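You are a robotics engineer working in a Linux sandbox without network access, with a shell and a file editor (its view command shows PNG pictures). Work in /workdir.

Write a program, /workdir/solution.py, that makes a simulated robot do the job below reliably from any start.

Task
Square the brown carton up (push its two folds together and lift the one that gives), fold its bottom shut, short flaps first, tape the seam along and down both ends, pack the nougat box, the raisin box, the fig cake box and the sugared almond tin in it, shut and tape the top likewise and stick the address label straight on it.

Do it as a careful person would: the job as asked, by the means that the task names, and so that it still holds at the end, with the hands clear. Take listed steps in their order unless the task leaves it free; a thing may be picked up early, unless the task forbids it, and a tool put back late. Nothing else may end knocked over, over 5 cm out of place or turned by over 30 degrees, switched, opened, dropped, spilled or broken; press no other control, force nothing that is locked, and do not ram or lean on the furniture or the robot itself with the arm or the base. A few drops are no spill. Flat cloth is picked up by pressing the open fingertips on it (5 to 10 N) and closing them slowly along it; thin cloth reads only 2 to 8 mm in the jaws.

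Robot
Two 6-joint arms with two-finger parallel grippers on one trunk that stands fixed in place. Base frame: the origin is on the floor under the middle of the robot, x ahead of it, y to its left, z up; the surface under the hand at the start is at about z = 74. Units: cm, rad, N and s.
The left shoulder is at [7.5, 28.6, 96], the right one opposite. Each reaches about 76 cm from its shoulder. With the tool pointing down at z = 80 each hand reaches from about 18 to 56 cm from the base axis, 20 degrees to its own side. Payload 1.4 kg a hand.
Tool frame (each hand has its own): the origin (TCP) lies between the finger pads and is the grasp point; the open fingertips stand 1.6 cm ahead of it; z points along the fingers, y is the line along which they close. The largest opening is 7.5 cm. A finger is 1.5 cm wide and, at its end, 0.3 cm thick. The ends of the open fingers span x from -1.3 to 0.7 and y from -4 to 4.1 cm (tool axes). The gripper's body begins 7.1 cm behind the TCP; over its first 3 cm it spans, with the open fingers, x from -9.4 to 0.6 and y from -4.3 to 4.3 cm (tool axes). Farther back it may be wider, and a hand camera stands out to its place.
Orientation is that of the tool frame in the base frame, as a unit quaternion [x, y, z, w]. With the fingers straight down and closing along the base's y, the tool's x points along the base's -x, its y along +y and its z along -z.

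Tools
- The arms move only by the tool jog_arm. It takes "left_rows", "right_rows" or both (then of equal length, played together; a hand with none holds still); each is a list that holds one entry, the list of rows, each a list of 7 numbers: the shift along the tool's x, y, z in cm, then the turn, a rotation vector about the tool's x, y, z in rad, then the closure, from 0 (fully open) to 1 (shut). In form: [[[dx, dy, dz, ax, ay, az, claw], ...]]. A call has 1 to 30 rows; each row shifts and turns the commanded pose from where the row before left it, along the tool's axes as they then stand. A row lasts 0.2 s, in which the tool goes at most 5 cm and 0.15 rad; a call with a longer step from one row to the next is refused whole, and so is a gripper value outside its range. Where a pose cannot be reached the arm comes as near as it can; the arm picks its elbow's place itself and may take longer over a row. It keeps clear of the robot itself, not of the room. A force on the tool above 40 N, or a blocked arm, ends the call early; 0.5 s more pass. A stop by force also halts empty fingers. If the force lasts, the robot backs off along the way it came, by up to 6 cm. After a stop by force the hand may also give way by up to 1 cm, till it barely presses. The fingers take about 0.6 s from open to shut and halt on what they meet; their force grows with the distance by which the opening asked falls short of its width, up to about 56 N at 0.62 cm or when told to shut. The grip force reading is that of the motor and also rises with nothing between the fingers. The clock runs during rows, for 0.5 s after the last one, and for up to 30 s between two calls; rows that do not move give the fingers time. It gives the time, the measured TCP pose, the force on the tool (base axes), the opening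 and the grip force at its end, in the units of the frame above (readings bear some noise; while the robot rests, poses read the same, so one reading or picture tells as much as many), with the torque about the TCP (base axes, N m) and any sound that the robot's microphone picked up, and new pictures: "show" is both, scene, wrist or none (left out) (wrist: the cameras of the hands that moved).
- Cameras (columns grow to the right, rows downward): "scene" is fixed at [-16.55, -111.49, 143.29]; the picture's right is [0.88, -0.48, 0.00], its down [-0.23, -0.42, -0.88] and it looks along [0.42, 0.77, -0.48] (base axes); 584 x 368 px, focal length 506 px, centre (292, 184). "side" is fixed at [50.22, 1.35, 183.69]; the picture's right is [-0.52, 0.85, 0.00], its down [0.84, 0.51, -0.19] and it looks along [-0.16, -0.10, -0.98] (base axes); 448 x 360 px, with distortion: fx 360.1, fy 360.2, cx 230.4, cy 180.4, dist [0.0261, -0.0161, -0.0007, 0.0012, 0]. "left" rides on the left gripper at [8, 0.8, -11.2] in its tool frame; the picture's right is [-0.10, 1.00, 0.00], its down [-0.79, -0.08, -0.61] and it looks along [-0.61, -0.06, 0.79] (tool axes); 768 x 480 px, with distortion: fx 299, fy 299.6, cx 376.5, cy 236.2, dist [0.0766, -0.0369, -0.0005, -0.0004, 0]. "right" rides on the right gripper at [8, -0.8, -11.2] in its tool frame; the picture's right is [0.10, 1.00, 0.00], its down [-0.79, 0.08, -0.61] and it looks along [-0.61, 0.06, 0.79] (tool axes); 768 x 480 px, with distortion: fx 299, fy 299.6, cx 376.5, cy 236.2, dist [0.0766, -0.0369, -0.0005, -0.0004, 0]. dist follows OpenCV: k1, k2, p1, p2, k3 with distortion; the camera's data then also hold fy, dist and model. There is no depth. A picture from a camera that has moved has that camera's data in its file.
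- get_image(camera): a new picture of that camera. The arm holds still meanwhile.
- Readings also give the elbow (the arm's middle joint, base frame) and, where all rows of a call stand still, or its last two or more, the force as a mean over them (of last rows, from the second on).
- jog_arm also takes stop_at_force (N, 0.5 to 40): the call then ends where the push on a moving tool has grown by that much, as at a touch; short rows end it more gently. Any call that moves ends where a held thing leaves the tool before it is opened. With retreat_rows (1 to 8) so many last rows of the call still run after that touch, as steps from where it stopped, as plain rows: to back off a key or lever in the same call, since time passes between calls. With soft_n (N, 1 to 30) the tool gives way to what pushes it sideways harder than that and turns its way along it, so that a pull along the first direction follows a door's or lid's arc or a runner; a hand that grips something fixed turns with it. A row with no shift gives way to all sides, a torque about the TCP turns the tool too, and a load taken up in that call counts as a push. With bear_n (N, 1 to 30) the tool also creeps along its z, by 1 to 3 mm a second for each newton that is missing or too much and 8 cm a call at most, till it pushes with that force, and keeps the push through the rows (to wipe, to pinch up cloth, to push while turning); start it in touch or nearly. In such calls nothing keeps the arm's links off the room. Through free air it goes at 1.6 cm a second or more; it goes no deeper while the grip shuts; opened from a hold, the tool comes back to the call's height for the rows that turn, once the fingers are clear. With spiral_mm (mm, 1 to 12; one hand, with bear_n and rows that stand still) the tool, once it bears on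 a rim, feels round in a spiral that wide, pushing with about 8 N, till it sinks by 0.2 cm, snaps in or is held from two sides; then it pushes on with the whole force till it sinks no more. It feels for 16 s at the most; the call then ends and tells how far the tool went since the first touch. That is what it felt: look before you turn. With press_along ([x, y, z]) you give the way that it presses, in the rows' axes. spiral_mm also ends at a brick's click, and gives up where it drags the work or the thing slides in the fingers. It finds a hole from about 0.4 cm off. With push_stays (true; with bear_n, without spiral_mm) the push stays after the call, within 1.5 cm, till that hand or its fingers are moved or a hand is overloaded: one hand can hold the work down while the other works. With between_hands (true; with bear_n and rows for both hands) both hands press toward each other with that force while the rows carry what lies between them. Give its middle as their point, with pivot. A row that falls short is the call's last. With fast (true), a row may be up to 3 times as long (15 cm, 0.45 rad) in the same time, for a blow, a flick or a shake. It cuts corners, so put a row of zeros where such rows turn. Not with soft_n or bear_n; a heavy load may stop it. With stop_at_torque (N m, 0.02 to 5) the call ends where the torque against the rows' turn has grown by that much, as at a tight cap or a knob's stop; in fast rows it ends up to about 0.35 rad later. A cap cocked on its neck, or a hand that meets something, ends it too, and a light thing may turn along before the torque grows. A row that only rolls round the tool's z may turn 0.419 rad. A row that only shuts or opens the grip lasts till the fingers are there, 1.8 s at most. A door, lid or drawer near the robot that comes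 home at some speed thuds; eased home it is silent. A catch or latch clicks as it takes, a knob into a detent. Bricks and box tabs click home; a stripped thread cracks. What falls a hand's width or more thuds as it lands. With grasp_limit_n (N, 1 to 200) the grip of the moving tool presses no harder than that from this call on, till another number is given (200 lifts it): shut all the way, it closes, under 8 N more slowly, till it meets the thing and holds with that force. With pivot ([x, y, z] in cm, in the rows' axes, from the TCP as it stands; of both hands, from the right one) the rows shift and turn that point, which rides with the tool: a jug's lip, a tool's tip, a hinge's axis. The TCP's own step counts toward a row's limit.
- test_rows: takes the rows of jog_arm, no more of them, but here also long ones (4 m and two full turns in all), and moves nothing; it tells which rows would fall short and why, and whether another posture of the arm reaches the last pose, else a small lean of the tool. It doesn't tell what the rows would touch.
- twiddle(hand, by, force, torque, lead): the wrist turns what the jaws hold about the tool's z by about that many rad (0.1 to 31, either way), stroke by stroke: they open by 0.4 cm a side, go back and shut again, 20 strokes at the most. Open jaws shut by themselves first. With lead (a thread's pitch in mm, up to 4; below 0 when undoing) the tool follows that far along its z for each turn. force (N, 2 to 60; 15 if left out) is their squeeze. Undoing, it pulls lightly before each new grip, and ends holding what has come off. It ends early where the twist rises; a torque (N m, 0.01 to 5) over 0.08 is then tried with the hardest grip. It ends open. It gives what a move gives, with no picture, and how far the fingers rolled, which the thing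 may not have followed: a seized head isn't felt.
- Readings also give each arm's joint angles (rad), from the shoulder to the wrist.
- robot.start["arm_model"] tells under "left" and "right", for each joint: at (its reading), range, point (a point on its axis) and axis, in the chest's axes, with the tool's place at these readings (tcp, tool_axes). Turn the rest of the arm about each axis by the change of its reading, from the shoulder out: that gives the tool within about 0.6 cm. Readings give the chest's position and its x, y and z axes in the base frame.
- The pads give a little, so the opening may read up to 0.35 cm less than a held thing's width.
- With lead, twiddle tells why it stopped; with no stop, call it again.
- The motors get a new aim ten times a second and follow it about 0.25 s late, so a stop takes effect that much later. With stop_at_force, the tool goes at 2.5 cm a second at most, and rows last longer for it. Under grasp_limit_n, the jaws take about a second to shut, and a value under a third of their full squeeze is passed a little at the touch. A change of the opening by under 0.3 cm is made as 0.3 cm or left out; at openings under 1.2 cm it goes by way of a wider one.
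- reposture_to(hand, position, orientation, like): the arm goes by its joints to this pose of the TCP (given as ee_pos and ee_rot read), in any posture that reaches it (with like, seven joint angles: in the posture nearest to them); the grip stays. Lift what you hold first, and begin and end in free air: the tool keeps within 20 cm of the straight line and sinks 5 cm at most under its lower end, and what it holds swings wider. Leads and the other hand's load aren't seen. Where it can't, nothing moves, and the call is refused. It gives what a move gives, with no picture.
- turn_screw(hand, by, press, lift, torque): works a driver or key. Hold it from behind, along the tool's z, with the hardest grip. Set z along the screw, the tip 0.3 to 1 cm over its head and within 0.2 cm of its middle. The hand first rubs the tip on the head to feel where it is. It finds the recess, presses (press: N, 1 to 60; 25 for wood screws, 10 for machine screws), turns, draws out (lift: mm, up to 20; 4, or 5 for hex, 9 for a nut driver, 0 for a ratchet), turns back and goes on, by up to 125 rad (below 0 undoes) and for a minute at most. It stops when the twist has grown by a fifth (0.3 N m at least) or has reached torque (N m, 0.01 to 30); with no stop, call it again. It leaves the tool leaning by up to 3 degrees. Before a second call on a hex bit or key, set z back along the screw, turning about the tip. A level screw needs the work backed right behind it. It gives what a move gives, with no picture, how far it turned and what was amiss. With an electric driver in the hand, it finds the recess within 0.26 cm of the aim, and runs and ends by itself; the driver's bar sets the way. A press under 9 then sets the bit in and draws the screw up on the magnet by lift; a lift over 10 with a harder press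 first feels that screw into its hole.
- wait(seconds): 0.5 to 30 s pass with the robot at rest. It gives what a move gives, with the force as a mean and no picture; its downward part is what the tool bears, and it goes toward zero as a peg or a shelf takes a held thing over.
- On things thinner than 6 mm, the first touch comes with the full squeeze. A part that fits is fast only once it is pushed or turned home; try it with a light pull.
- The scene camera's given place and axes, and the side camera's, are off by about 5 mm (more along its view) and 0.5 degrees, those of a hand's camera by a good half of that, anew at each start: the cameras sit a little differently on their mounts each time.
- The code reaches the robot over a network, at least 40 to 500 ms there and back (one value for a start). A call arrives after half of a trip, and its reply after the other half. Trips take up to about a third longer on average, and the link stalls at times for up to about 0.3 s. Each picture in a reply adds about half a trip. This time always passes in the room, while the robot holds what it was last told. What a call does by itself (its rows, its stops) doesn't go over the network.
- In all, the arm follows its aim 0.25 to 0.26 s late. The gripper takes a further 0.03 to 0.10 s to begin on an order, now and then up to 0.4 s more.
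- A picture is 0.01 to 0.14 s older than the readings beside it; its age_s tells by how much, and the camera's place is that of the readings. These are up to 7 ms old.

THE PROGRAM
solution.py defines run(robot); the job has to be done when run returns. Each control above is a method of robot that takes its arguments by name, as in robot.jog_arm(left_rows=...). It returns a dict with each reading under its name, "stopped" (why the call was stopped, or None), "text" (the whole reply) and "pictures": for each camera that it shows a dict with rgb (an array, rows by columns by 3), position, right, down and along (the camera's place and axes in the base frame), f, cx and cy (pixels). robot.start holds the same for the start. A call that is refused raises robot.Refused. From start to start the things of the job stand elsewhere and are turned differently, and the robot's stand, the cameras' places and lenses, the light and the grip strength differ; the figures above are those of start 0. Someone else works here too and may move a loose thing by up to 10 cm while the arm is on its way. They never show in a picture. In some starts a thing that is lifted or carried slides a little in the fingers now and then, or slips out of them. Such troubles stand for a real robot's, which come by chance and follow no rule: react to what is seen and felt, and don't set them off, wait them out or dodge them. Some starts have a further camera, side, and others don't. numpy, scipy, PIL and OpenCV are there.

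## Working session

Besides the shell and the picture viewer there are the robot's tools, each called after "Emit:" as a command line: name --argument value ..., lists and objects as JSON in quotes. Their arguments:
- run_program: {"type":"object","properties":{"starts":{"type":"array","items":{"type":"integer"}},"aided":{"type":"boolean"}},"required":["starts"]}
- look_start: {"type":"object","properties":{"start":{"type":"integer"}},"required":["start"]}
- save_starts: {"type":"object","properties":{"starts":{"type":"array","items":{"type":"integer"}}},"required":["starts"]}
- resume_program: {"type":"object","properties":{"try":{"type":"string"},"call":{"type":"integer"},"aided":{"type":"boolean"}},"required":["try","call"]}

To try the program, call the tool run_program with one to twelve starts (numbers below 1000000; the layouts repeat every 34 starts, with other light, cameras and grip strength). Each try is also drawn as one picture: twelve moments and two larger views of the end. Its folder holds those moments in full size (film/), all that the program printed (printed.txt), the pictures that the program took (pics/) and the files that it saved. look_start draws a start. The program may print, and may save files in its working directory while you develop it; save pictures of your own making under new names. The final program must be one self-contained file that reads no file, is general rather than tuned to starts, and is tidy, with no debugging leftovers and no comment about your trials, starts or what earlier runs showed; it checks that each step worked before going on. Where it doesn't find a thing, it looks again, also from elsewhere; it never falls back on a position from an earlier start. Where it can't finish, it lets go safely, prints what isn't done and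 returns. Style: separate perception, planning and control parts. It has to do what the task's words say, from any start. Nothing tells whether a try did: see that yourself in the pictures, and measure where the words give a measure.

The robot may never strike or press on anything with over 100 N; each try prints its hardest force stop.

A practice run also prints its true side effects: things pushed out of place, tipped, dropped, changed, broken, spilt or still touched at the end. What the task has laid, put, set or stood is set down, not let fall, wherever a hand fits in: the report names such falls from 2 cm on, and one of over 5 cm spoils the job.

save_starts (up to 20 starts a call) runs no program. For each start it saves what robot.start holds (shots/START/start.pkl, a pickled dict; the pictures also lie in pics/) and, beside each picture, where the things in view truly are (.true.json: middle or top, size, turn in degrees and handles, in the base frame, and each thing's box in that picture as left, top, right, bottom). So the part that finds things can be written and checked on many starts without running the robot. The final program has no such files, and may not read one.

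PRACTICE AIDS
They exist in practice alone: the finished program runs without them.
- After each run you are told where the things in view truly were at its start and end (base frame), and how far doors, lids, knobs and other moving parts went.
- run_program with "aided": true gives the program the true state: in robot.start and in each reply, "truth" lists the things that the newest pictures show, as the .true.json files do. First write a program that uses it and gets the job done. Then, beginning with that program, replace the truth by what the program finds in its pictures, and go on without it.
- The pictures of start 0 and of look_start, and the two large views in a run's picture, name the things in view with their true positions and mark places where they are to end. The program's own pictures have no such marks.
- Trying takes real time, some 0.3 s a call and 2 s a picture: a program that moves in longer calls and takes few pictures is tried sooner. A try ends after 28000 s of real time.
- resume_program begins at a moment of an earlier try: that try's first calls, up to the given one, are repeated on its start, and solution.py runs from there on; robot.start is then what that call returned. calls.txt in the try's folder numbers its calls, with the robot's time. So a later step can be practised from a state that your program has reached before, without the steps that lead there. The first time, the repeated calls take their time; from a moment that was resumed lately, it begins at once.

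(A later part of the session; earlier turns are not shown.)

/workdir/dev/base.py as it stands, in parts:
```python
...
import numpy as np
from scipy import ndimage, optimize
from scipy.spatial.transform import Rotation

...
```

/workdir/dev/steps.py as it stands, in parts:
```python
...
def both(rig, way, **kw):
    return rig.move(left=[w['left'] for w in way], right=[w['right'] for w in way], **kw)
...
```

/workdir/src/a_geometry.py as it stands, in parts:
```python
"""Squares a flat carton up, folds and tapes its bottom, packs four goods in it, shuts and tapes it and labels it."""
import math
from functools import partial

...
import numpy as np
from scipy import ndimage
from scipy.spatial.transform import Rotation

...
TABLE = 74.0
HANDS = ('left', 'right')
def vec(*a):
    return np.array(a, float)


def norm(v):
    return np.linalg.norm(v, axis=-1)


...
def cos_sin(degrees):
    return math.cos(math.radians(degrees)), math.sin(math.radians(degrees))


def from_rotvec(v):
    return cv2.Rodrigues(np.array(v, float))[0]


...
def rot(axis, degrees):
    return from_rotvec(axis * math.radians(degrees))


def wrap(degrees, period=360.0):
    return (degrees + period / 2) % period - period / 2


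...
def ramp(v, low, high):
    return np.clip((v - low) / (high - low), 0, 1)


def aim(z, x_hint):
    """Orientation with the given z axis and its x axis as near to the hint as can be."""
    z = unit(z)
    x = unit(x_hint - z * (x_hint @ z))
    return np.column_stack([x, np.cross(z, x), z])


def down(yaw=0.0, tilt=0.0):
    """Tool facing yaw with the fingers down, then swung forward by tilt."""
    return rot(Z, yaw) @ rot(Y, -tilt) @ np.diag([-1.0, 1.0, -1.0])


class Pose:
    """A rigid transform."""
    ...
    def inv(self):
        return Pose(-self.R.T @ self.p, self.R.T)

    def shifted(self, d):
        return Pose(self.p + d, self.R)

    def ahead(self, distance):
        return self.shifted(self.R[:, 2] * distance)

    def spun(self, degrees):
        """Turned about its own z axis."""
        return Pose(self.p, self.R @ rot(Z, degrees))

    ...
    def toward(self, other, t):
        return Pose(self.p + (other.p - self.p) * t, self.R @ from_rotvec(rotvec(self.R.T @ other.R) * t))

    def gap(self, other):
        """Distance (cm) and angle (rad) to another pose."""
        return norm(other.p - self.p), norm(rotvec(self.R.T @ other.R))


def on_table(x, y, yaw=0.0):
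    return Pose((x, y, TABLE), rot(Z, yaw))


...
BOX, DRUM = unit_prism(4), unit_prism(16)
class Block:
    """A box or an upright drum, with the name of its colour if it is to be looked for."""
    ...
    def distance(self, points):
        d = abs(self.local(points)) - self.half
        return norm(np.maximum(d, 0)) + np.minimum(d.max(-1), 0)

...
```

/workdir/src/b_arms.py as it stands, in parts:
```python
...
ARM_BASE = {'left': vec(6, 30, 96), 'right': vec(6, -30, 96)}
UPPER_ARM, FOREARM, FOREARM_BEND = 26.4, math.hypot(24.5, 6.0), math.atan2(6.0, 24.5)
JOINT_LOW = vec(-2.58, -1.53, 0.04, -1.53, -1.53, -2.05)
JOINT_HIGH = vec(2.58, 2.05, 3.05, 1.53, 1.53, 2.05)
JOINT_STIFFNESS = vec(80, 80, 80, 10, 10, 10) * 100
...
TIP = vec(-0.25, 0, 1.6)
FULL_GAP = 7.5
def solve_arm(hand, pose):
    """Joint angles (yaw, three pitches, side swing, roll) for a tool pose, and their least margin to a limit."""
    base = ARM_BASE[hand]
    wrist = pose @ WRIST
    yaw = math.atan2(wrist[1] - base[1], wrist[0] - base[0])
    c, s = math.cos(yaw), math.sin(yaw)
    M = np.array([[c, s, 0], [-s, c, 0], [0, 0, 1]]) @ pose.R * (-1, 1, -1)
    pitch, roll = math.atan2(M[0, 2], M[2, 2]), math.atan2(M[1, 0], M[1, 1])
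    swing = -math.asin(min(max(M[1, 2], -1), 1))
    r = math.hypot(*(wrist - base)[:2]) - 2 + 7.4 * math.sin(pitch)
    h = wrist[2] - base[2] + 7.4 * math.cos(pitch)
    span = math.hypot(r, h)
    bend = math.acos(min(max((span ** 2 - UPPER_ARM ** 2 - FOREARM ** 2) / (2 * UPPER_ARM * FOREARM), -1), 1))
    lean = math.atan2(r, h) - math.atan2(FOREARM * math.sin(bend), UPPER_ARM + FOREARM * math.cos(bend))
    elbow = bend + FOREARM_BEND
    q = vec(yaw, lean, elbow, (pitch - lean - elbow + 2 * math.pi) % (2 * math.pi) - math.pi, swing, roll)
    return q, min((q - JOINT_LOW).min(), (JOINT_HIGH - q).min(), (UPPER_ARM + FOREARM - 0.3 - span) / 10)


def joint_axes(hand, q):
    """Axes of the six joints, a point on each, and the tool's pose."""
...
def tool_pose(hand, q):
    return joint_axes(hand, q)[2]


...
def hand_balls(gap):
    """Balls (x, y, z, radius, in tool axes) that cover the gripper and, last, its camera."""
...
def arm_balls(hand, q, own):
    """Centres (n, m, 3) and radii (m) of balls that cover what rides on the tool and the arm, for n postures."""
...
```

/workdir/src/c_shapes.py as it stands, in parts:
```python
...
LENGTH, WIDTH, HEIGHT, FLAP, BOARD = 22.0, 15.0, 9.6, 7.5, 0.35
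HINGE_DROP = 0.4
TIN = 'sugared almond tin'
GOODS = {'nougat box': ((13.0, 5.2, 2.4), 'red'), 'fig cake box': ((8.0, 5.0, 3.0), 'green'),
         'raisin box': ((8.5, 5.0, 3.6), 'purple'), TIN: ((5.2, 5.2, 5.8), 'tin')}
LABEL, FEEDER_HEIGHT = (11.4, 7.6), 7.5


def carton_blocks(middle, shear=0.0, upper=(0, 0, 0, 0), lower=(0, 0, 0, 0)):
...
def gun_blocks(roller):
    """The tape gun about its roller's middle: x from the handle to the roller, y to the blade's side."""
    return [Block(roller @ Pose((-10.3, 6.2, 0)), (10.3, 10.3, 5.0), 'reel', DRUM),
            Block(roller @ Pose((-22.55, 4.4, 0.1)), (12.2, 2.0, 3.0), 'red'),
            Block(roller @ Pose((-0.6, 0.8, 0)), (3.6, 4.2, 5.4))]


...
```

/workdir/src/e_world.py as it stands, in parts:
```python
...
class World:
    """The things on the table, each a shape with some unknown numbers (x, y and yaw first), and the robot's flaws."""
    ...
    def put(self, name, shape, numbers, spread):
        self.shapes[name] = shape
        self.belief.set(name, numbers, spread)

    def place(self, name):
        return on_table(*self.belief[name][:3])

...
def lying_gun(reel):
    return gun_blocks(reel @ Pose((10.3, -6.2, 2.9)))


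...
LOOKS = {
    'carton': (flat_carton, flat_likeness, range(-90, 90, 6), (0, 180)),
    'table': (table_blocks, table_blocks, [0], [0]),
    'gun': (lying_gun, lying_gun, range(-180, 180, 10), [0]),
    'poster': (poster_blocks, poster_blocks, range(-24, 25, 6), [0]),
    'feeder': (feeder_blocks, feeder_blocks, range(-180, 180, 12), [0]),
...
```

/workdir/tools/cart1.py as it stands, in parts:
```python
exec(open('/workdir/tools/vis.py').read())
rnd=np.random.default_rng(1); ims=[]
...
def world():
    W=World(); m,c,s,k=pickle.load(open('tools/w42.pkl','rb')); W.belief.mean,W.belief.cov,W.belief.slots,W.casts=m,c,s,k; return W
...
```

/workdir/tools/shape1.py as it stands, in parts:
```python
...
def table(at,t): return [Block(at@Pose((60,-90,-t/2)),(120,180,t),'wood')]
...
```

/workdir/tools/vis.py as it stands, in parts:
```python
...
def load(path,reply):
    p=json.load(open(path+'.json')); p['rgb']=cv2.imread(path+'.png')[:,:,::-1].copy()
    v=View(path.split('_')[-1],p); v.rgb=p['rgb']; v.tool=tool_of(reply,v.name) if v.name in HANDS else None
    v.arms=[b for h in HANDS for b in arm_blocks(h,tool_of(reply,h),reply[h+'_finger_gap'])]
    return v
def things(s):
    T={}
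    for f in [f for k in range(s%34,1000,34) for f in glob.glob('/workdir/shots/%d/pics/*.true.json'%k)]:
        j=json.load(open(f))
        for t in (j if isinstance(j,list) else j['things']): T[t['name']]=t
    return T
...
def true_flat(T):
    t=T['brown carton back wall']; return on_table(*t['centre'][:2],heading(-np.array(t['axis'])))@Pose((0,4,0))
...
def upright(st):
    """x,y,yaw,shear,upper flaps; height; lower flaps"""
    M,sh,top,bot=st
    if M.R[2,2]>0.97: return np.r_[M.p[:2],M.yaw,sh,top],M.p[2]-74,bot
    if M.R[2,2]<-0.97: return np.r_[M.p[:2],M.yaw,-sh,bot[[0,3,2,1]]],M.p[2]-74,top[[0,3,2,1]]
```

```bash
cd /workdir; cat > src/f_room.py <<'E'


# ======================================================================================================================
# Planning: room to move
# ======================================================================================================================
TRUNK = Block(Pose((-3, 0, 60)), (36, 82, 54))


def other(hand):
    return HANDS[hand == 'left']


def tip_at(point, R, own=TIP):
    """The tool pose with that orientation which has the fingertips, or another point of its own, at the point."""
    return Pose(np.asarray(point, float) - R @ own, R)


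class Push(Pose):
    """A tool pose at which the tool is to exert a force (base axes) at a point of its own."""

    def __init__(self, pose, force=(0, 0, 0), own=TIP):
        super().__init__(pose.p, pose.R)
        self.force, self.own = np.array(force, float), np.array(own, float)


def strain(hand, pose):
    """How far the soft joints must be led past the pose for its push, short of where the arm would count as blocked."""
    if not isinstance(pose, Push):
        return np.zeros(6)
    axes, origins, _ = joint_axes(hand, solve_arm(hand, pose)[0])
    levers = np.cross(axes, pose @ pose.own - origins)
    lead = levers @ pose.force / JOINT_STIFFNESS
    return lead * min(1.0, 9.8 / max(norm(lead @ levers), 1e-6))


def arms_apart(left, right):
    """The room that the robot's own guard sees between its arms, for pairs of postures."""
    own = np.array([(-0.4, 0, -1, 1.0), (-3.6, 0, -5.6, 2.6), (-3.5, 0, -10.5, 4.6)])
    (a, r), (b, _) = arm_balls('left', left, own), arm_balls('right', right, own)
    r = r + (0, 0, 0, 0.5, 0.7, 0.8, 0, 0, 0)
    return (norm(a[:, :, None] - b[:, None]) - r[:, None] - r).min((1, 2))


def distances(blocks, points):
    """From the points to each block, along a new last axis."""
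    R, p, half = (np.array(column) for column in zip(*((b.pose.R, b.pose.p, b.half) for b in blocks)))
    drum = np.array([b.form is DRUM for b in blocks])
    local = (points @ np.hstack(R)).reshape(*points.shape[:-1], -1, 3) - np.einsum('ki,kij->kj', p, R)
    d = abs(local) - half
    d[..., drum, :2] = (norm(local[..., drum, :2]) - half[drum, 0])[..., None] * (1, 0) - (0, 99)
    return norm(np.maximum(d, 0)) + np.minimum(d.max(-1), 0)


class Room:
    """The room of an arm, and of the balls that ride on its tool; postures are joint angles as they read."""

    def __init__(self, world, hand, own, blocks=(), balls=None):
        flaws = world.belief[hand]
        self.hand, self.own, self.blocks, self.others = hand, own, list(blocks), balls
        self.zeros = flaws[:6]
        self.foot = Pose(ARM_BASE[hand] + flaws[8:], from_rotvec((*flaws[6:8], 0))) @ Pose(-ARM_BASE[hand])

    def posture(self, pose):
        """The posture for a tool pose, and its least margin to a joint's end or to full stretch once it pushes."""
        q, stretch = solve_arm(self.hand, self.foot.inv() @ pose)
        led = q - self.zeros + strain(self.hand, pose)
        return q - self.zeros, min((led - JOINT_LOW).min(), (JOINT_HIGH - led).min(), stretch)

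    def balls(self, q):
        centres, radii = arm_balls(self.hand, q + self.zeros, self.own)
        return self.foot @ centres, radii

    def trunk_gaps(self, q):
        """For each posture: the room to the trunk and to the arm's own shoulder."""
        centres, radii = arm_balls(self.hand, q, hand_balls(0))
        trunk = TRUNK.distance(centres) - radii - 1.0
        trunk[:, 0] -= 4.4
        return np.c_[trunk.min(1), (norm(centres - ARM_BASE[self.hand]) - radii - 8)[:, :-4].min(1)]

    def gaps(self, q):
        """For each posture: the room to the trunk, the shoulder, the table, each block and the other balls."""
        centres, radii = self.balls(q)
        d = [centres[..., 2:] - TABLE]
        if self.blocks:
            d.append(distances(self.blocks, centres))
        if self.others is not None:
            d.append((norm(centres[:, :, None] - self.others[0]) - self.others[1]).min(-1, keepdims=True) - 2.0)
        return np.c_[self.trunk_gaps(q), (np.concatenate(d, -1) - radii[:, None]).min(1)]

    def route(self, start, goal, spare):
        """Postures from start to goal that keep the spare room, save near ends that have less; None if none are found."""
        ends = np.array([start, goal])
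        spare = np.r_[np.minimum(spare, (1.0, 1.0, 3.0)), np.full(self.gaps(ends).shape[1] - 3, spare)]
        slack = np.minimum(self.gaps(ends) - 0.3, spare)
        weight = vec(40, 40, 30, 22, 18, 12)
        length = lambda a, b: norm((a - b) * weight)

        def advance(a, b):
            q = np.linspace(a, b, int(length(a, b) / 1.2) + 2)
            need = np.minimum(spare, (slack + 0.2 * length(q[:, None], ends)[..., None]).min(1))
            hit = np.flatnonzero((self.gaps(q) < need).any(1))
            return q[max(hit[0] - 2, 0)] if len(hit) else b

        if advance(start, goal) is goal:
            return [start, goal]
        random, trees = np.random.default_rng(1), [[[start]], [[goal]]]
        nearest = lambda tree, q: tree[length(np.array([branch[-1] for branch in tree]), q).argmin()]
        for i in range(700):
            a, b = trees if i % 2 else trees[::-1]
            q = a[random.integers(len(a))][-1] + random.normal(size=6) / weight * random.choice([2, 5, 12])
            q = np.clip(q, JOINT_LOW + vec(1, 1, 5, 1, 1, 1) * 0.1, JOINT_HIGH - 0.1)
            branch = nearest(a, q)
            q = advance(branch[-1], q)
            if length(q, branch[-1]) > 1:
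                a.append(branch + [q])
                branch = nearest(b, q)
                met = advance(branch[-1], q)
                if met is q:
                    path = a[-1] + branch[::-1]
                    return shortened(path if i % 2 else path[::-1], lambda p, q: advance(p, q) is q, random)
                if length(met, branch[-1]) > 2:
                    b.append(branch + [met])
        return None

    def paced(self, path):
        """Tool readings, a row apart, along a path of postures; slower at its ends and where there is little room."""
        q = np.concatenate([np.linspace(a, b, 24, endpoint=False) for a, b in zip(path, path[1:])] + [path[-1:]])
        poses = [tool_pose(self.hand, angles) for angles in q]
        steps = np.c_[[a.gap(b) for a, b in zip(poses, poses[1:])], abs(np.diff(q, axis=0)).max(1)] / (4, 0.135, 0.16)
        cost = np.r_[0, np.cumsum(steps.max(1) / np.clip(self.gaps(q[1:])[:, 2:].min(1) / 6, 0.35, 1) + 1e-9)]
        marks = np.cumsum(np.r_[0.5, np.ones(max(math.ceil(cost[-1]) - 1, 0)), 0.5])
        at = marks / marks[-1] * cost[-1]
        return [tool_pose(self.hand, angles) for angles in np.array([np.interp(at, cost, joint) for joint in q.T]).T]


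def shortened(path, free, random):
    for _ in range(50):
        i, j = np.sort(random.uniform(0, len(path) - 1, 2))
        a, b = (path[int(t)] + (path[int(t) + 1] - path[int(t)]) * (t % 1) for t in (i, j))
        if int(j) > int(i) and free(a, b):
            path = path[:int(i) + 1] + [a, b] + path[int(j) + 1:]
    return path
E
python3 - <<'E'
p='/workdir/src/a_geometry.py'; s=open(p).read()
s=s.replace('''    """Joint angles (yaw, three pitches, side swing, roll) for a tool pose, and their least margin to a limit."""''','')
s=s.replace("from scipy import ndimage\n","from scipy import ndimage, optimize\n").replace("import math\n","import copy\nimport math\n")
open(p,'w').write(s)
p='/workdir/src/b_arms.py'; s=open(p).read()
s=s.replace('and their least margin to a limit."""','and its margin to full stretch (dm)."""')
s=s.replace("return q, min((q - JOINT_LOW).min(), (JOINT_HIGH - q).min(), (UPPER_ARM + FOREARM - 0.3 - span) / 10)","return q, (UPPER_ARM + FOREARM - span) / 10")
open(p,'w').write(s)
E
cat > src/g_plans.py <<'E'


# ======================================================================================================================
# Planning: the stances of each step, and where on the table they have room
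# ======================================================================================================================
BOTTOM_UP, TOP_UP = 17.15, 9.95
LONG_WALL, SHORT_WALL = (WIDTH + BOARD) / 2, (LENGTH + BOARD) / 2
EDGE = vec(0.5, 0, 1.6)


def footprint(place, length, width):
    """Points round a rectangle on the table."""
    t = np.linspace(-0.5, 0.5, 8, endpoint=False)
    side = np.r_[np.c_[t, 0 * t - 0.5], np.c_[0 * t + 0.5, t]]
    return place @ np.c_[np.r_[side, -side] * (length, width), np.ones(32)]


def shortfall(have, need, scale):
    return np.maximum(need - np.ravel(have), 0) / scale


class Plan:
    """A step at a place of the carton (x along it). FREE: the numbers that it may choose, with usual value and leeway."""
    FREE = {}
    OPENING = 3.0

    def __init__(self, place=None, **given):
        self.place = place
        vars(self).update({name: usual for name, (usual, _) in self.FREE.items()}, **given)

    def at(self, place):
        moved = copy.copy(self)
        moved.place = place
        return moved

    def stances(self):
        """Key stances, each a pose or push for one hand or both."""
        return []

    def footprints(self):
        """Points that the carton takes up in this step."""
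        return footprint(self.place, 2 * SHORT_WALL, 2 * LONG_WALL)

    def own(self, hand):
        return hand_balls(self.OPENING)

    def obstacles(self, world):
        return world.blocks('carton', *GOODS)

    def wants(self, world):
        """What the stances lack in reach and room; 1 is a slight lack, 4 is none left."""
        stances, blocks, wants, led = self.stances(), self.obstacles(world), [], {}
        for hand in HANDS:
            poses = {i: stance[hand] for i, stance in enumerate(stances) if hand in stance}
            if poses:
                room = Room(world, hand, self.own(hand), blocks)
                q, margins = map(np.array, zip(*map(room.posture, poses.values())))
                led[hand] = dict(zip(poses, q + [strain(hand, pose) for pose in poses.values()]))
                centres, radii = room.balls(q)
                wants += [shortfall(margins, 0.16, 0.04), shortfall(room.trunk_gaps(np.array(list(led[hand].values()))), 1.5, 0.5),
                          shortfall((distances(blocks, centres).min(-1) - radii).min(1), 2.4, 0.6),
                          shortfall((centres[..., 2] - TABLE - radii)[:, 19:].min(1), 1.2, 0.3)]
        pairs = [i for i, stance in enumerate(stances) if len(stance) == 2]
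        if pairs:
            wants.append(shortfall(arms_apart(*(np.array([led[hand][i] for i in pairs]) for hand in HANDS)), 3.2, 0.6))
        points = self.footprints()
        if len(points):
            flat = [Block(Pose((*b.pose.p[:2], TABLE + 1), b.pose.R), 2 * b.half, None, b.form) if b.pose.R[2, 2] > 0.9 else b
                    for b in world.blocks('carton', *GOODS)]
            wants += [shortfall(distances(flat, points).min(0), 3.0, 0.7), shortfall(world.spare(points).min(), 0.0, 0.7)]
        return np.concatenate(wants)

    def taken(self, world):
        """Balls (x, y, z, radius) that the arms and the carton take up in this step."""
        balls = [np.c_[self.footprints(), np.ones(len(self.footprints()))]]
        for hand, pose in (item for stance in self.stances() for item in stance.items()):
            room = Room(world, hand, self.own(hand))
            centres, radii = room.balls(room.posture(pose)[0])
            balls.append(np.c_[centres[0], radii])
        return np.vstack(balls)


def tune(world, plans, leeway=None):
    """Sets the plans' free numbers and, given a leeway, their common place (x, y, yaw); gives the worst lack left."""
    free = [(plan, name, *values) for plan in plans for name, values in plan.FREE.items()]
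    first, moves = plans[0].place, 0 if leeway is None else 3

    def residuals(steps):
        for (plan, name, usual, spread), step in zip(free, steps[moves:]):
            setattr(plan, name, usual + spread * step)
        for plan in plans if moves else ():
            plan.place = on_table(*(vec(*first.p[:2], first.yaw) + steps[:3] * leeway))
        return np.concatenate([steps] + [plan.wants(world) for plan in plans])

    steps = np.zeros(moves + len(free))
    if len(steps):
        steps = optimize.least_squares(residuals, steps, bounds=(-3, 3), diff_step=1e-3, ftol=1e-2, xtol=1e-2, max_nfev=20).x
    return residuals(steps)[len(steps):].max()


class Squaring(Plan):
    """The left fingers pin a flap of the flat carton's lower side; the right ones push the right fold in and lift it."""
    FREE = dict(pin_tilt=(35, 7), lift_tilt=(8, 6))
    OPENING = 0.0
    # The wall's angle; then the pushes toward the hinge and across the wall, the radius, the fingers' lean and their x.
    LIFT = np.array([(0, 2.5, 0, 15.2, 24, -4), (5, 3, 1, 15.2, 28, -4), (12, 3, 1, 15.2, 36, -4), (25, 2.5, 1, 15.2, 52, -4),
                     (45, 1, 1, 14.2, 60, -3), (65, 0, 1, 12.7, 60, 0.5), (87, 0, 1, 11.7, 54, 4), (138, 0, 1, 11.7, 34, 4)])
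    LEFT_TIP, RIGHT_TIP = vec(-0.25, 0.3, 1.6), vec(-0.25, -0.3, 1.6)

    @property
    def fold(self):
        """On the table under the lower side's right fold, at the bottom flaps' hinge."""
        return self.place @ Pose((-HEIGHT / 2, -3.5, 0))

    def pin(self, x, z):
        return self.fold @ tip_at((x, 9, z), rot(Y, -self.pin_tilt) @ down(-90), self.LEFT_TIP)

    def edge(self, y, z, lean=24, x=-4):
        return self.fold @ tip_at((x, y, z), rot(X, lean) @ down(0, self.lift_tilt), self.RIGHT_TIP)

    def lift(self, angle, felt=(-15.3, 0.3), force=1.0):
        """The right hand with the wall raised so far; felt is the y and z at which it met the fold."""
        inward, across, radius, lean, x = (np.interp(angle, self.LIFT[:, 0], column) for column in self.LIFT.T[1:])
        c, s = cos_sin(angle)
        pose = self.edge(felt[0] + 15.2 - radius * c, felt[1] + radius * s, lean, x)
        return Push(pose, force * self.fold.R @ (vec(0, s, c) * across + vec(0, c, -s) * inward), self.RIGHT_TIP)

    def stances(self):
        pinned = Push(self.pin(-7, 0.3), -9 * Z, self.LEFT_TIP)
        sequel = Upending(start=self.fold @ Pose((HEIGHT / 2 + 0.8, LENGTH / 2, 0)))
        return [dict(left=self.pin(-9.5, 0.3), right=self.edge(-17.5, 0.3)), sequel.hands(sequel.mouth, 0, sequel.first_tilt, 3.6),
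                *(dict(left=pinned, right=self.lift(angle)) for angle in (0, 25, 45, 87, 138))]

    def footprints(self):
        return np.r_[footprint(self.place @ Pose(X * 0.8), 24.6, 37), self.fold @ np.array([(-10, 9, 1), (-6, -17, 1)])]


class Upending(Plan):
    """Both hands pinch the side flaps of the lying carton (at start, x away from its mouth) and roll it onto its far end."""
    FREE = dict(first_tilt=(69, 3), second_tilt=(60, 6))
    HALF, DEPTH, GRIP, LEAN, TURN = SHORT_WALL, 22.3, 6.2, 0, -90
    OPENING = 3.4

    @property
    def mouth(self):
        return self.start @ Pose(X * -10)

    @property
    def end(self):
        return self.place.spun(self.TURN) @ Pose(X * (self.GRIP + self.HALF - LONG_WALL - SHORT_WALL + BOARD / 2))

    def hands(self, under, turn, tilt, back=0.0, lift=0.0):
        c, s = cos_sin(turn)
        z = self.DEPTH * s + self.GRIP * c + lift
        return {hand: (under @ tip_at((0, side * self.HALF, z), rot(Y, -tilt) @ rot(X, -side * self.LEAN) @ down())).ahead(-back)
                for hand, side in zip(HANDS, (1, -1))}

    def rolled(self, turn, second, lift=0.0, back=0.0):
        """The hands with the carton rolled so far, in their first grip or in their second, which they take at 50 degrees."""
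        under = self.mouth.toward(self.end, np.interp(turn, (0, 50, 90), (0, 0.5, 1)))
        return self.hands(under, turn, self.second_tilt + 50 - turn if second else self.first_tilt - turn, back, lift)

    def stances(self):
        return [self.rolled(0, False, 0, 3.6), self.rolled(50, False), self.rolled(50, True), self.rolled(90, True, 1),
                self.rolled(90, True, 0, 5)]


class Righting(Upending):
    """The same for the carton that lies on a short wall with its bottom shut."""
    FREE = dict(first_tilt=(60, 4), second_tilt=(60, 6))
    HALF, DEPTH, GRIP, LEAN, TURN = LONG_WALL, 15.2, 11.0, 9, 0


class Folding(Plan):
    """Stances on the upper flaps, whose hinges are at the given height. Flaps 0 to 3 are those at +x, +y, -x and -y."""

    @property
    def across(self):
        return self.place.spun(-90)

    def long_pinch(self, flap, angle, lead=0.0):
        """The right hand's pinch on the end of a long flap that is bent in so far."""
        side = flap - 2
        tilt = 75 if flap == 3 and self.hinge == BOTTOM_UP else 68
        hinge = self.across @ Pose((LONG_WALL * side, -8.9 if flap == 3 else -7.8, self.hinge), rot(Y, -angle * side))
        return hinge @ tip_at((0, 0, 4.3), rot(Y, -lead * side) @ down(90, tilt))

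    def pair(self, frame, half, hinge, x, orientations, angle, force, out, up):
        """Both hands' open jaws on the backs of the flaps at the frame's left and right, which are folded so far."""
        c, s = cos_sin(angle)
        own = vec(-1 + 1.5 * ramp(angle, 30, 60), 0, 1.6)
        point = lambda side: (x, side * (half + out - 5.8 * s + 0.2 * c), hinge + up + 5.8 * c + 0.2 * s)
        force = force * ramp(angle, 25, 50)
        return {hand: Push(frame @ tip_at(point(side), R, own), frame.R @ vec(0, -side * c, -s) * force, own)
                for hand, side, R in zip(HANDS, (1, -1), orientations)}


class Tucking(Folding):
    """With the carton across: the short flaps are creased and folded, and the near long flap is bent over them."""
    FREE = dict(crease_tilt=(36, 6), left_lean=(22, 7), right_lean=(3, 7), left_tilt=(36, 5), hold_lean=(10, 6))
    creasers = {0: 'left', 2: 'left'}

    def short_pinch(self, flap, angle, back=0.0):
        side = 1 - flap
        hinge = self.across @ Pose((1.8, SHORT_WALL * side, self.hinge - HINGE_DROP), rot(X, angle * side))
        return (hinge @ tip_at((0, 0, 4.8), down(0, self.crease_tilt))).ahead(-back)

    def shorts(self, angle, force=0.0, out=0.0, up=0.0):
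        orientations = rot(Y, -self.left_lean) @ down(-90, self.left_tilt), rot(Y, -self.right_lean) @ down(90, 45)
        return self.pair(self.across, SHORT_WALL, self.hinge - HINGE_DROP, 0, orientations, angle, force, out, up)

    def hold(self, x, y, z, lean=0.0):
        """The left fingers' slanted edge laid over both short flaps."""
        return self.across @ tip_at((x, y, self.hinge + z), rot(Y, -self.hold_lean - lean) @ rot(X, -44) @ down(90), vec(-1, 0, 1.6))

    def stances(self):
        return [*({hand: self.short_pinch(flap, *at)} for flap, hand in self.creasers.items() for at in ((0, 5.8), (0, 0), (52, 0))),
                self.shorts(22, 0, 4.5, 1), self.shorts(55, 3.1), self.shorts(120, 3.1),
                dict(left=self.hold(2.5, 14, 5, 15), right=self.long_pinch(1, 0)), dict(left=self.hold(3, -6, 4.5)),
                dict(left=Push(self.hold(3.2, -6, -1.2), -2.5 * Z), right=self.long_pinch(1, 38, 2)),
                *(dict(right=self.long_pinch(*at).ahead(-back)) for at, back in (((1, 0), 6.5), ((1, 70, 2), 0), ((3, 0, 6), 6.5), ((3, 0), 0)))]


def gun_grip(tilt, along):
    """The right hand's pose on the gun's handle, from the roller."""
    c, s = cos_sin(tilt)
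    return Pose((along, 4.4, -0.6), aim(vec(s, 0, -c), vec(-1, 0, -1)))


class Sealing(Folding):
    """With the carton lengthwise: the second long flap is bent, both are folded and held, and the tape is rolled on."""
    FREE = dict(lean=(20, 6), weigh_tilt=(48, 3), weigh_x=(-7.5, 0.8), grip_tilt=(30, 6), grip_along=(-18.3, 1.0), shift=(7, 3),
                side_yaw=(-50, 10))
    ROLLER, LEG = 1.25, 5.6
    GUN_BALLS = np.array([(0, 0, 1.5, 1.7), (0, 0, -1.5, 1.7), (-4, 2, 0, 3.5), (-10.3, 6.2, 0, 6.2), (-20, 4.4, 0, 2), (-26, 4.4, 0, 2.3)])
    held = None

    @property
    def grip(self):
        return self.held or gun_grip(self.grip_tilt, self.grip_along)

    @property
    def pushed(self):
        return self.at(self.place @ Pose(X * self.shift))

    def longs(self, angle, force=0.0, out=0.0, up=0.0):
        orientations = [rot(Y, -self.lean) @ down(-90 * side, 47) for side in (1, -1)]
        return self.pair(self.place, LONG_WALL, self.hinge, -2, orientations, angle, force, out, up)

    def weigh(self, z, force=0.0, back=0.0, aside=0.0):
        """The left hand's open jaws astride the seam, near its near end."""
        pose = self.place @ tip_at((self.weigh_x - back, aside, self.hinge + z), down(0, self.weigh_tilt), EDGE)
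        return Push(pose, -Z * force, EDGE)

    def side_hold(self, z, force=0.0):
        return Push(self.place @ tip_at((-5, 5.8, self.hinge + z), down(self.side_yaw, 48), EDGE), -Z * force, EDGE)

    def roller(self, x, z, slope, ahead=0.0, press=0.0):
        """The right hand with the gun's roller over the seam, z above the lid, and the handle so far from upright."""
        c, s = cos_sin(slope)
        frame = Pose((x, 0, self.hinge + 0.2 + z), np.column_stack([(s, 0, -c), (c, 0, s), -Y]))
        return Push(self.place @ frame @ self.grip, self.place.R @ vec(ahead, 0, -press), self.grip.inv().p)

    def gun_load(self):
        return np.c_[self.grip.inv() @ self.GUN_BALLS[:, :3], self.GUN_BALLS[:, 3]]

    def stances(self):
        end, pushed, weigh = SHORT_WALL + BOARD / 2 + self.ROLLER, self.pushed, self.weigh(0.2, 12)
        hold = pushed.side_hold(0.2, 12)
        return [dict(right=self.long_pinch(3, 0)), dict(right=self.long_pinch(3, 70, 2)), self.longs(22, 0, 4.5, 1), self.longs(60, 4.8),
                self.longs(84, 4.8), dict(left=self.weigh(7)), dict(left=weigh, right=self.roller(end + 1.8, -self.LEG, 21)),
                dict(left=weigh, right=self.roller(end, -self.LEG, 19, -3.5)), dict(left=weigh, right=self.roller(end - 2.7, self.ROLLER, 33, 0, 4)),
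                dict(left=weigh, right=self.roller(0.5, self.ROLLER, 26, 0, 6)), dict(right=self.roller(1.7 - end, self.ROLLER, 44, 0, 6)),
                dict(right=self.roller(-end, -1.8, 46, 2, 1)), dict(left=hold, right=pushed.roller(-end, -2.4, 55, 4, 1)),
                dict(left=hold, right=pushed.roller(-end, -self.LEG, 55, 4, 1)), dict(left=hold, right=pushed.roller(-end - 3.8, -self.LEG, 35)),
                *self.sequel(pushed.place @ Pose(X * 1.0)).first_stances()]

    def footprints(self):
        return np.r_[super().footprints(), footprint(self.pushed.place @ Pose(X * 1.5), 2 * SHORT_WALL, 2 * LONG_WALL)]

    def obstacles(self, world):
        return world.blocks('carton', 'gun', *GOODS)

    def wants(self, world):
        room = Room(world, 'right', hand_balls(FULL_GAP))
        pick = world.place('gun') @ GUN_ROLLER @ self.grip
        margins = [room.posture(pick.shifted(Z * z))[1] for z in (0, 5)]
        camera = (pick @ hand_balls(0)[-1, :3])[2] - TABLE
        return np.r_[super().wants(world), shortfall(margins, 0.16, 0.04), shortfall(camera, 3.6, 0.3)]


class Toppling(Plan):
    """The open jaws' outer pads squeeze the upturned carton (at start) near its near end and lift it; it swings onto its far wall."""
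    FREE = dict(first_tilt=(68, 4), last_tilt=(20, 7))
    OPENING = FULL_GAP
    INSET, GRIP = 3.0, 12.5

    def hands(self, frame, share, out=0.0, force=0.0, back=0.0):
        R = rot(Y, -self.first_tilt - (self.last_tilt - self.first_tilt) * share)
        stance = {}
        for hand, side in zip(HANDS, (1, -1)):
            own = vec(-0.25, 3.75 * side, 1.5)
            pose = frame @ tip_at(Y * side * (LONG_WALL + BOARD / 2 + out), R @ rot(X, -42 * side) @ down(), own)
            stance[hand] = Push(pose.ahead(-back), -frame.R[:, 1] * side * force, own)
        return stance

    def taking(self, *how):
        return self.hands(self.start @ Pose((self.INSET - SHORT_WALL - BOARD / 2, 0, self.GRIP)), 0, *how)

    def hanging(self, share, ahead, z, *how):
        """On the way to, or at, the place where the carton is to lie."""
        under = (self.start @ Pose(X * (self.INSET - SHORT_WALL - BOARD / 2))).toward(self.place @ Pose(X * (ahead - 1.3)), share)
        return self.hands(under.shifted(Z * z), share, *how)

    def lifting(self, share, force):
        top = math.hypot(2 * SHORT_WALL + BOARD - self.INSET, self.GRIP) + 2.0
        return self.hanging(share, 5.5, self.GRIP + (top - self.GRIP) * share, 0, force)

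    def lowering(self, ahead, z, *how):
        return self.hanging(1, ahead, 2 * SHORT_WALL + BOARD - self.INSET + z, *how)

    def first_stances(self):
        return [self.taking(0.8, 0, 5), self.taking(0, 6)]

    def stances(self):
        sequel = Righting(start=self.place)
        return [*self.first_stances(), self.lifting(0.5, 6), self.lifting(1, 6), self.lowering(0, 0, 0, 6), self.lowering(0, 0, 1, 0, 6),
                sequel.hands(sequel.mouth, 0, sequel.first_tilt, 3.6)]

    def footprints(self):
        return footprint(self.place @ Pose(X * 2), 17.4 + 11, 2 * LONG_WALL)


class Labelling(Plan):
    """The left hand lays the label on the shut carton's left flap; the right fingers pin it and sweep it flat."""
    FREE = dict(sweep_yaw=(55, 10))
    INSET = 1.6

    def pinch(self, frame, x, z):
        return frame @ tip_at((x, 0, z), down(0, 68) @ rot(Z, 90))

    def lay(self, x, z):
        return self.pinch(self.place @ Pose((0, 3.0, TOP_UP + 0.25)), x, z)

    def sweep(self, x, z, force=0.0, aside=0.0):
        return Push(self.place @ tip_at((x, 3.0 - aside, TOP_UP + 0.25 + z), down(self.sweep_yaw, 42), EDGE), -Z * force, EDGE)

    def stances(self):
        return [dict(left=self.lay(-2.6, 8), right=self.sweep(4, 4, 0, 9)), dict(left=self.lay(-4.3, 0.9), right=self.sweep(3.5, 0, 5)),
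                dict(left=self.lay(-9.9, 3.5), right=self.sweep(0, 0, 5)), dict(right=self.sweep(-5, 0, 5))]

    first_stances = stances


def goods_grip(name, along, tilt):
    """The left hand's pose on one of the goods, from its foot."""
    return tip_at((along, 0, max(0.9, GOODS[name][0][2] - (2.4 if name == TIN else 1.8))), down(0, tilt))


def goods_load(name, grip):
    length, width, height = GOODS[name][0]
    return np.array([(*(grip.inv() @ vec(x, 0, height / 2)), math.hypot(width, height) / 2 + 0.3)
                     for x in vec(-1, 0, 1) * (length - width) / 2])


class Packing(Plan):
    """The left hand sets the goods side by side on the carton's floor."""
    # For each, in packing order: its x, y and lean as it is let go, and the grip's place along it and tilt.
    SLOTS = {'nougat box': (-3.5, -4.0, -15, 1.5, -12), 'fig cake box': (-4.7, 1.7, -4, 2.5, -14),
             'raisin box': (4.7, 1.7, -5, 2.6, -14), TIN: (6.2, -3.9, -14, 0, -24)}
    OPENING = 6.0

    def grip(self, name):
        return goods_grip(name, *self.SLOTS[name][3:])

    def way(self, name):
        """The thing's foot, from above the flaps down to its slot."""
        x, y, lean = self.SLOTS[name][:3]
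        side = -1.5 + 0.35 * (y + 1.5) + lean * 0.07
        steps = [(-2.5, 22.3, -22), (-2.5, 19.3, -22), (side - 0.5, 12, min(lean, -10)), (side + 0.3, 8.5, min(lean, -5)),
                 (y, 4.2 if name == TIN else 3.6, lean), (y, 0.5, lean)]
        return [self.place @ Pose((x, y, z + abs(cos_sin(lean)[1]) * 2.6), rot(X, lean) @ rot(Z, 180 * (x > 0))) for y, z, lean in steps]

    def stances(self):
        return [dict(left=foot @ self.grip(name)) for name in self.SLOTS for foot in self.way(name)[1:]]
E
python3 - <<'E'
p='/workdir/src/e_world.py'; s=open(p).read()
s=s.replace("    return gun_blocks(reel @ Pose((10.3, -6.2, 2.9)))","    return gun_blocks(reel @ GUN_ROLLER)")
open(p,'w').write(s)
p='/workdir/src/c_shapes.py'; s=open(p).read()
s=s.replace("LABEL, FEEDER_HEIGHT = (11.4, 7.6), 7.5\n","LABEL, FEEDER_HEIGHT = (11.4, 7.6), 7.5\nGUN_ROLLER = Pose((10.3, -6.2, 2.9))\n")
open(p,'w').write(s)
p='/workdir/tools/vis.py'; s=open(p).read()
s=s.replace("[a-e]_*","[a-z]_*")
s+='''
def oracle(s,goods=True):
    """a world with the true layout"""
    S=pickle.load(open('/workdir/tools/surv_s.pkl','rb'))[s%34]; T=things(s); W=World()
    if s%34==8: S['table'][1]=55
    for n in ('table','gun','poster'): W.put(n,LOOKS[n][0],S[n],[.3]*3)
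    F=true_flat(T)@Pose(Y*3.5); W.put('carton',flat_carton,(*F.p[:2],F.yaw),[.3]*3)
    t=T['address label']; W.put('feeder',feeder_blocks,(*t['centre'][:2],wrap(t['yaw']+90)),[.3]*3)
    for n in GOODS if goods else ():
        if n in T: W.put(n,LOOKS[n][0],(*T[n]['centre'][:2],T[n]['yaw']),[.3]*3)
    return W
'''
open(p,'w').write(s)
E
cat > tools/plan1.py <<'E'
exec(open('/workdir/tools/vis.py').read())
def show(p): return '%2.0f %3.0f %3.0f'%(*p.place.p[:2],p.place.yaw)
def why(W,p):
    """stance, hand and kind of the worst lack"""
    out=[]
    for i,st in enumerate(p.stances()):
        q=copy.copy(p); q.stances=lambda: [st]; q.footprints=lambda: []
        w=Plan.wants(q,W); names=[h[0]+k for h in HANDS if h in st for k in ('J','T','P','O','F')]+['apart']
        if w.max()>1.5: out.append('%d%s%.0f'%(i,names[w.argmax()],w.max()))
    q=copy.copy(p); q.stances=lambda: []
    w=Plan.wants(q,W)
    if w.max()>1.5: out.append(('edge' if w.argmax()==len(w)-1 else 'thing%d'%w.argmax())+':%.0f'%w.max())
    return ','.join(out)
if __name__=='__main__':
  for s in eval(sys.argv[1]):
    W=oracle(s); t0=time.time(); line='%2d'%s
    def go(tag,plans,lee):
        global line
        w=tune(W,plans,vec(*lee)); 
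        if tag in sys.argv[2]:
            line+=' |%s %s w%.1f %s'%(tag,show(plans[0]),w,';'.join(why(W,p) for p in plans))
            if 'v' in sys.argv[2]: line+=' '+' '.join('%s=%.0f'%(k,getattr(p,k)) for p in plans for k in p.FREE)
        return plans[0]
    sq=go('S',[Squaring(on_table(49.5,-9,0))],(8,10,12))
    if 'A' in sys.argv[2]: go('A',[Upending(on_table(41.5,-3.5,64),start=sq.fold@Pose((5.6,11,0))),Tucking(hinge=BOTTOM_UP)],(5,5,8))
    if 'B' in sys.argv[2] or 'T' in sys.argv[2]: b=go('B',[Sealing(on_table(46,-11,0),hinge=BOTTOM_UP,sequel=lambda p:Toppling(start=p))],(5,6,10))
    if 'T' in sys.argv[2]: t=go('T',[Toppling(on_table(47.3,-4,0),start=b.pushed.place@Pose(X))],(5,6,10)); go('R',[Righting(on_table(44,-4,10),start=t.place)],(5,6,10))
    if 'P' in sys.argv[2]: go('P',[Packing(on_table(40,-2.5,55))],(6,8,12))
    if 'a' in sys.argv[2]: go('a',[Tucking(on_table(41.5,-3.5,64),hinge=TOP_UP)],(5,5,8))
    if 'b' in sys.argv[2]: go('b',[Sealing(on_table(47,-12,0),hinge=TOP_UP,sequel=Labelling)],(5,6,10))
    print(line,'%.0fs'%(time.time()-t0),flush=True)
E
python3 tools/plan1.py "[8,2,14,23]" SABTRPabv
```

```text
 8 |S 49  -8  -0 w0.0  pin_tilt=35 lift_tilt=8 |A 42  -4  64 w0.0 ; first_tilt=69 second_tilt=60 crease_tilt=36 left_lean=22 right_lean=3 left_tilt=36 hold_lean=10 |B 46 -11   0 w0.0  lean=20 weigh_tilt=48 weigh_x=-8 grip_tilt=30 grip_along=-18 shift=7 side_yaw=-50 |T 49  -4  -0 w0.0  first_tilt=68 last_tilt=20 |R 44  -4  10 w0.0  first_tilt=60 second_tilt=60 |P 40  -2  55 w0.0   |a 42  -4  64 w0.0  crease_tilt=36 left_lean=22 right_lean=3 left_tilt=36 hold_lean=10 |b 49 -11  -2 w0.0  lean=20 weigh_tilt=48 weigh_x=-8 grip_tilt=30 grip_along=-18 shift=7 side_yaw=-50 1s
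 2 |S 51  -8  -2 w2.8 thing5:3 pin_tilt=35 lift_tilt=8 |A 38  -3  65 w4.3 thing4:4;thing4:4 first_tilt=69 second_tilt=60 crease_tilt=36 left_lean=22 right_lean=3 left_tilt=36 hold_lean=10 |B 46 -13  -1 w0.0  lean=20 weigh_tilt=48 weigh_x=-8 grip_tilt=30 grip_along=-18 shift=7 side_yaw=-50 |T 49  -4  -0 w9.4 thing5:9 first_tilt=68 last_tilt=20 |R 37  -8  11 w0.3  first_tilt=60 second_tilt=60 |P 36  -1  68 w0.4   |a 39  -1  69 w4.3 thing4:4 crease_tilt=36 left_lean=22 right_lean=3 left_tilt=36 hold_lean=10 |b 49 -13  -3 w0.1  lean=20 weigh_tilt=48 weigh_x=-8 grip_tilt=30 grip_along=-18 shift=7 side_yaw=-50 2s
14 |S 50  -8   8 w4.3 thing4:4 pin_tilt=35 lift_tilt=8 |A 46   1  71 w1.0 ; first_tilt=70 second_tilt=61 crease_tilt=36 left_lean=22 right_lean=3 left_tilt=36 hold_lean=10 |B 46 -11   0 w0.0  lean=20 weigh_tilt=48 weigh_x=-8 grip_tilt=30 grip_along=-18 shift=7 side_yaw=-50 |T 49  -8  -0 w0.1  first_tilt=68 last_tilt=22 |R 47  -7   8 w0.2  first_tilt=60 second_tilt=60 |P 46   2  71 w0.4   |a 46   0  70 w0.6  crease_tilt=36 left_lean=22 right_lean=3 left_tilt=36 hold_lean=10 |b 49 -11  -2 w0.0  lean=20 weigh_tilt=48 weigh_x=-8 grip_tilt=30 grip_along=-18 shift=7 side_yaw=-50 2s
23 |S 50  -9   0 w9.4 thing5:9 pin_tilt=35 lift_tilt=8 |A 41  -3  64 w0.0 ; first_tilt=69 second_tilt=60 crease_tilt=36 left_lean=22 right_lean=3 left_tilt=36 hold_lean=10 |B 46 -11   0 w9.4 thing5:9 lean=20 weigh_tilt=48 weigh_x=-8 grip_tilt=34 grip_along=-19 shift=7 side_yaw=-50 |T 49  -4  -0 w9.4 thing5:9 first_tilt=68 last_tilt=20 |R 40  -6  10 w0.1  first_tilt=60 second_tilt=60 |P 40  -2  55 w0.0   |a 41  -3  66 w0.1  crease_tilt=36 left_lean=22 right_lean=3 left_tilt=36 hold_lean=10 |b 49 -19  -8 w1.0  lean=20 weigh_tilt=48 weigh_x=-8 grip_tilt=35 grip_along=-18 shift=7 side_yaw=-50 2s
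```

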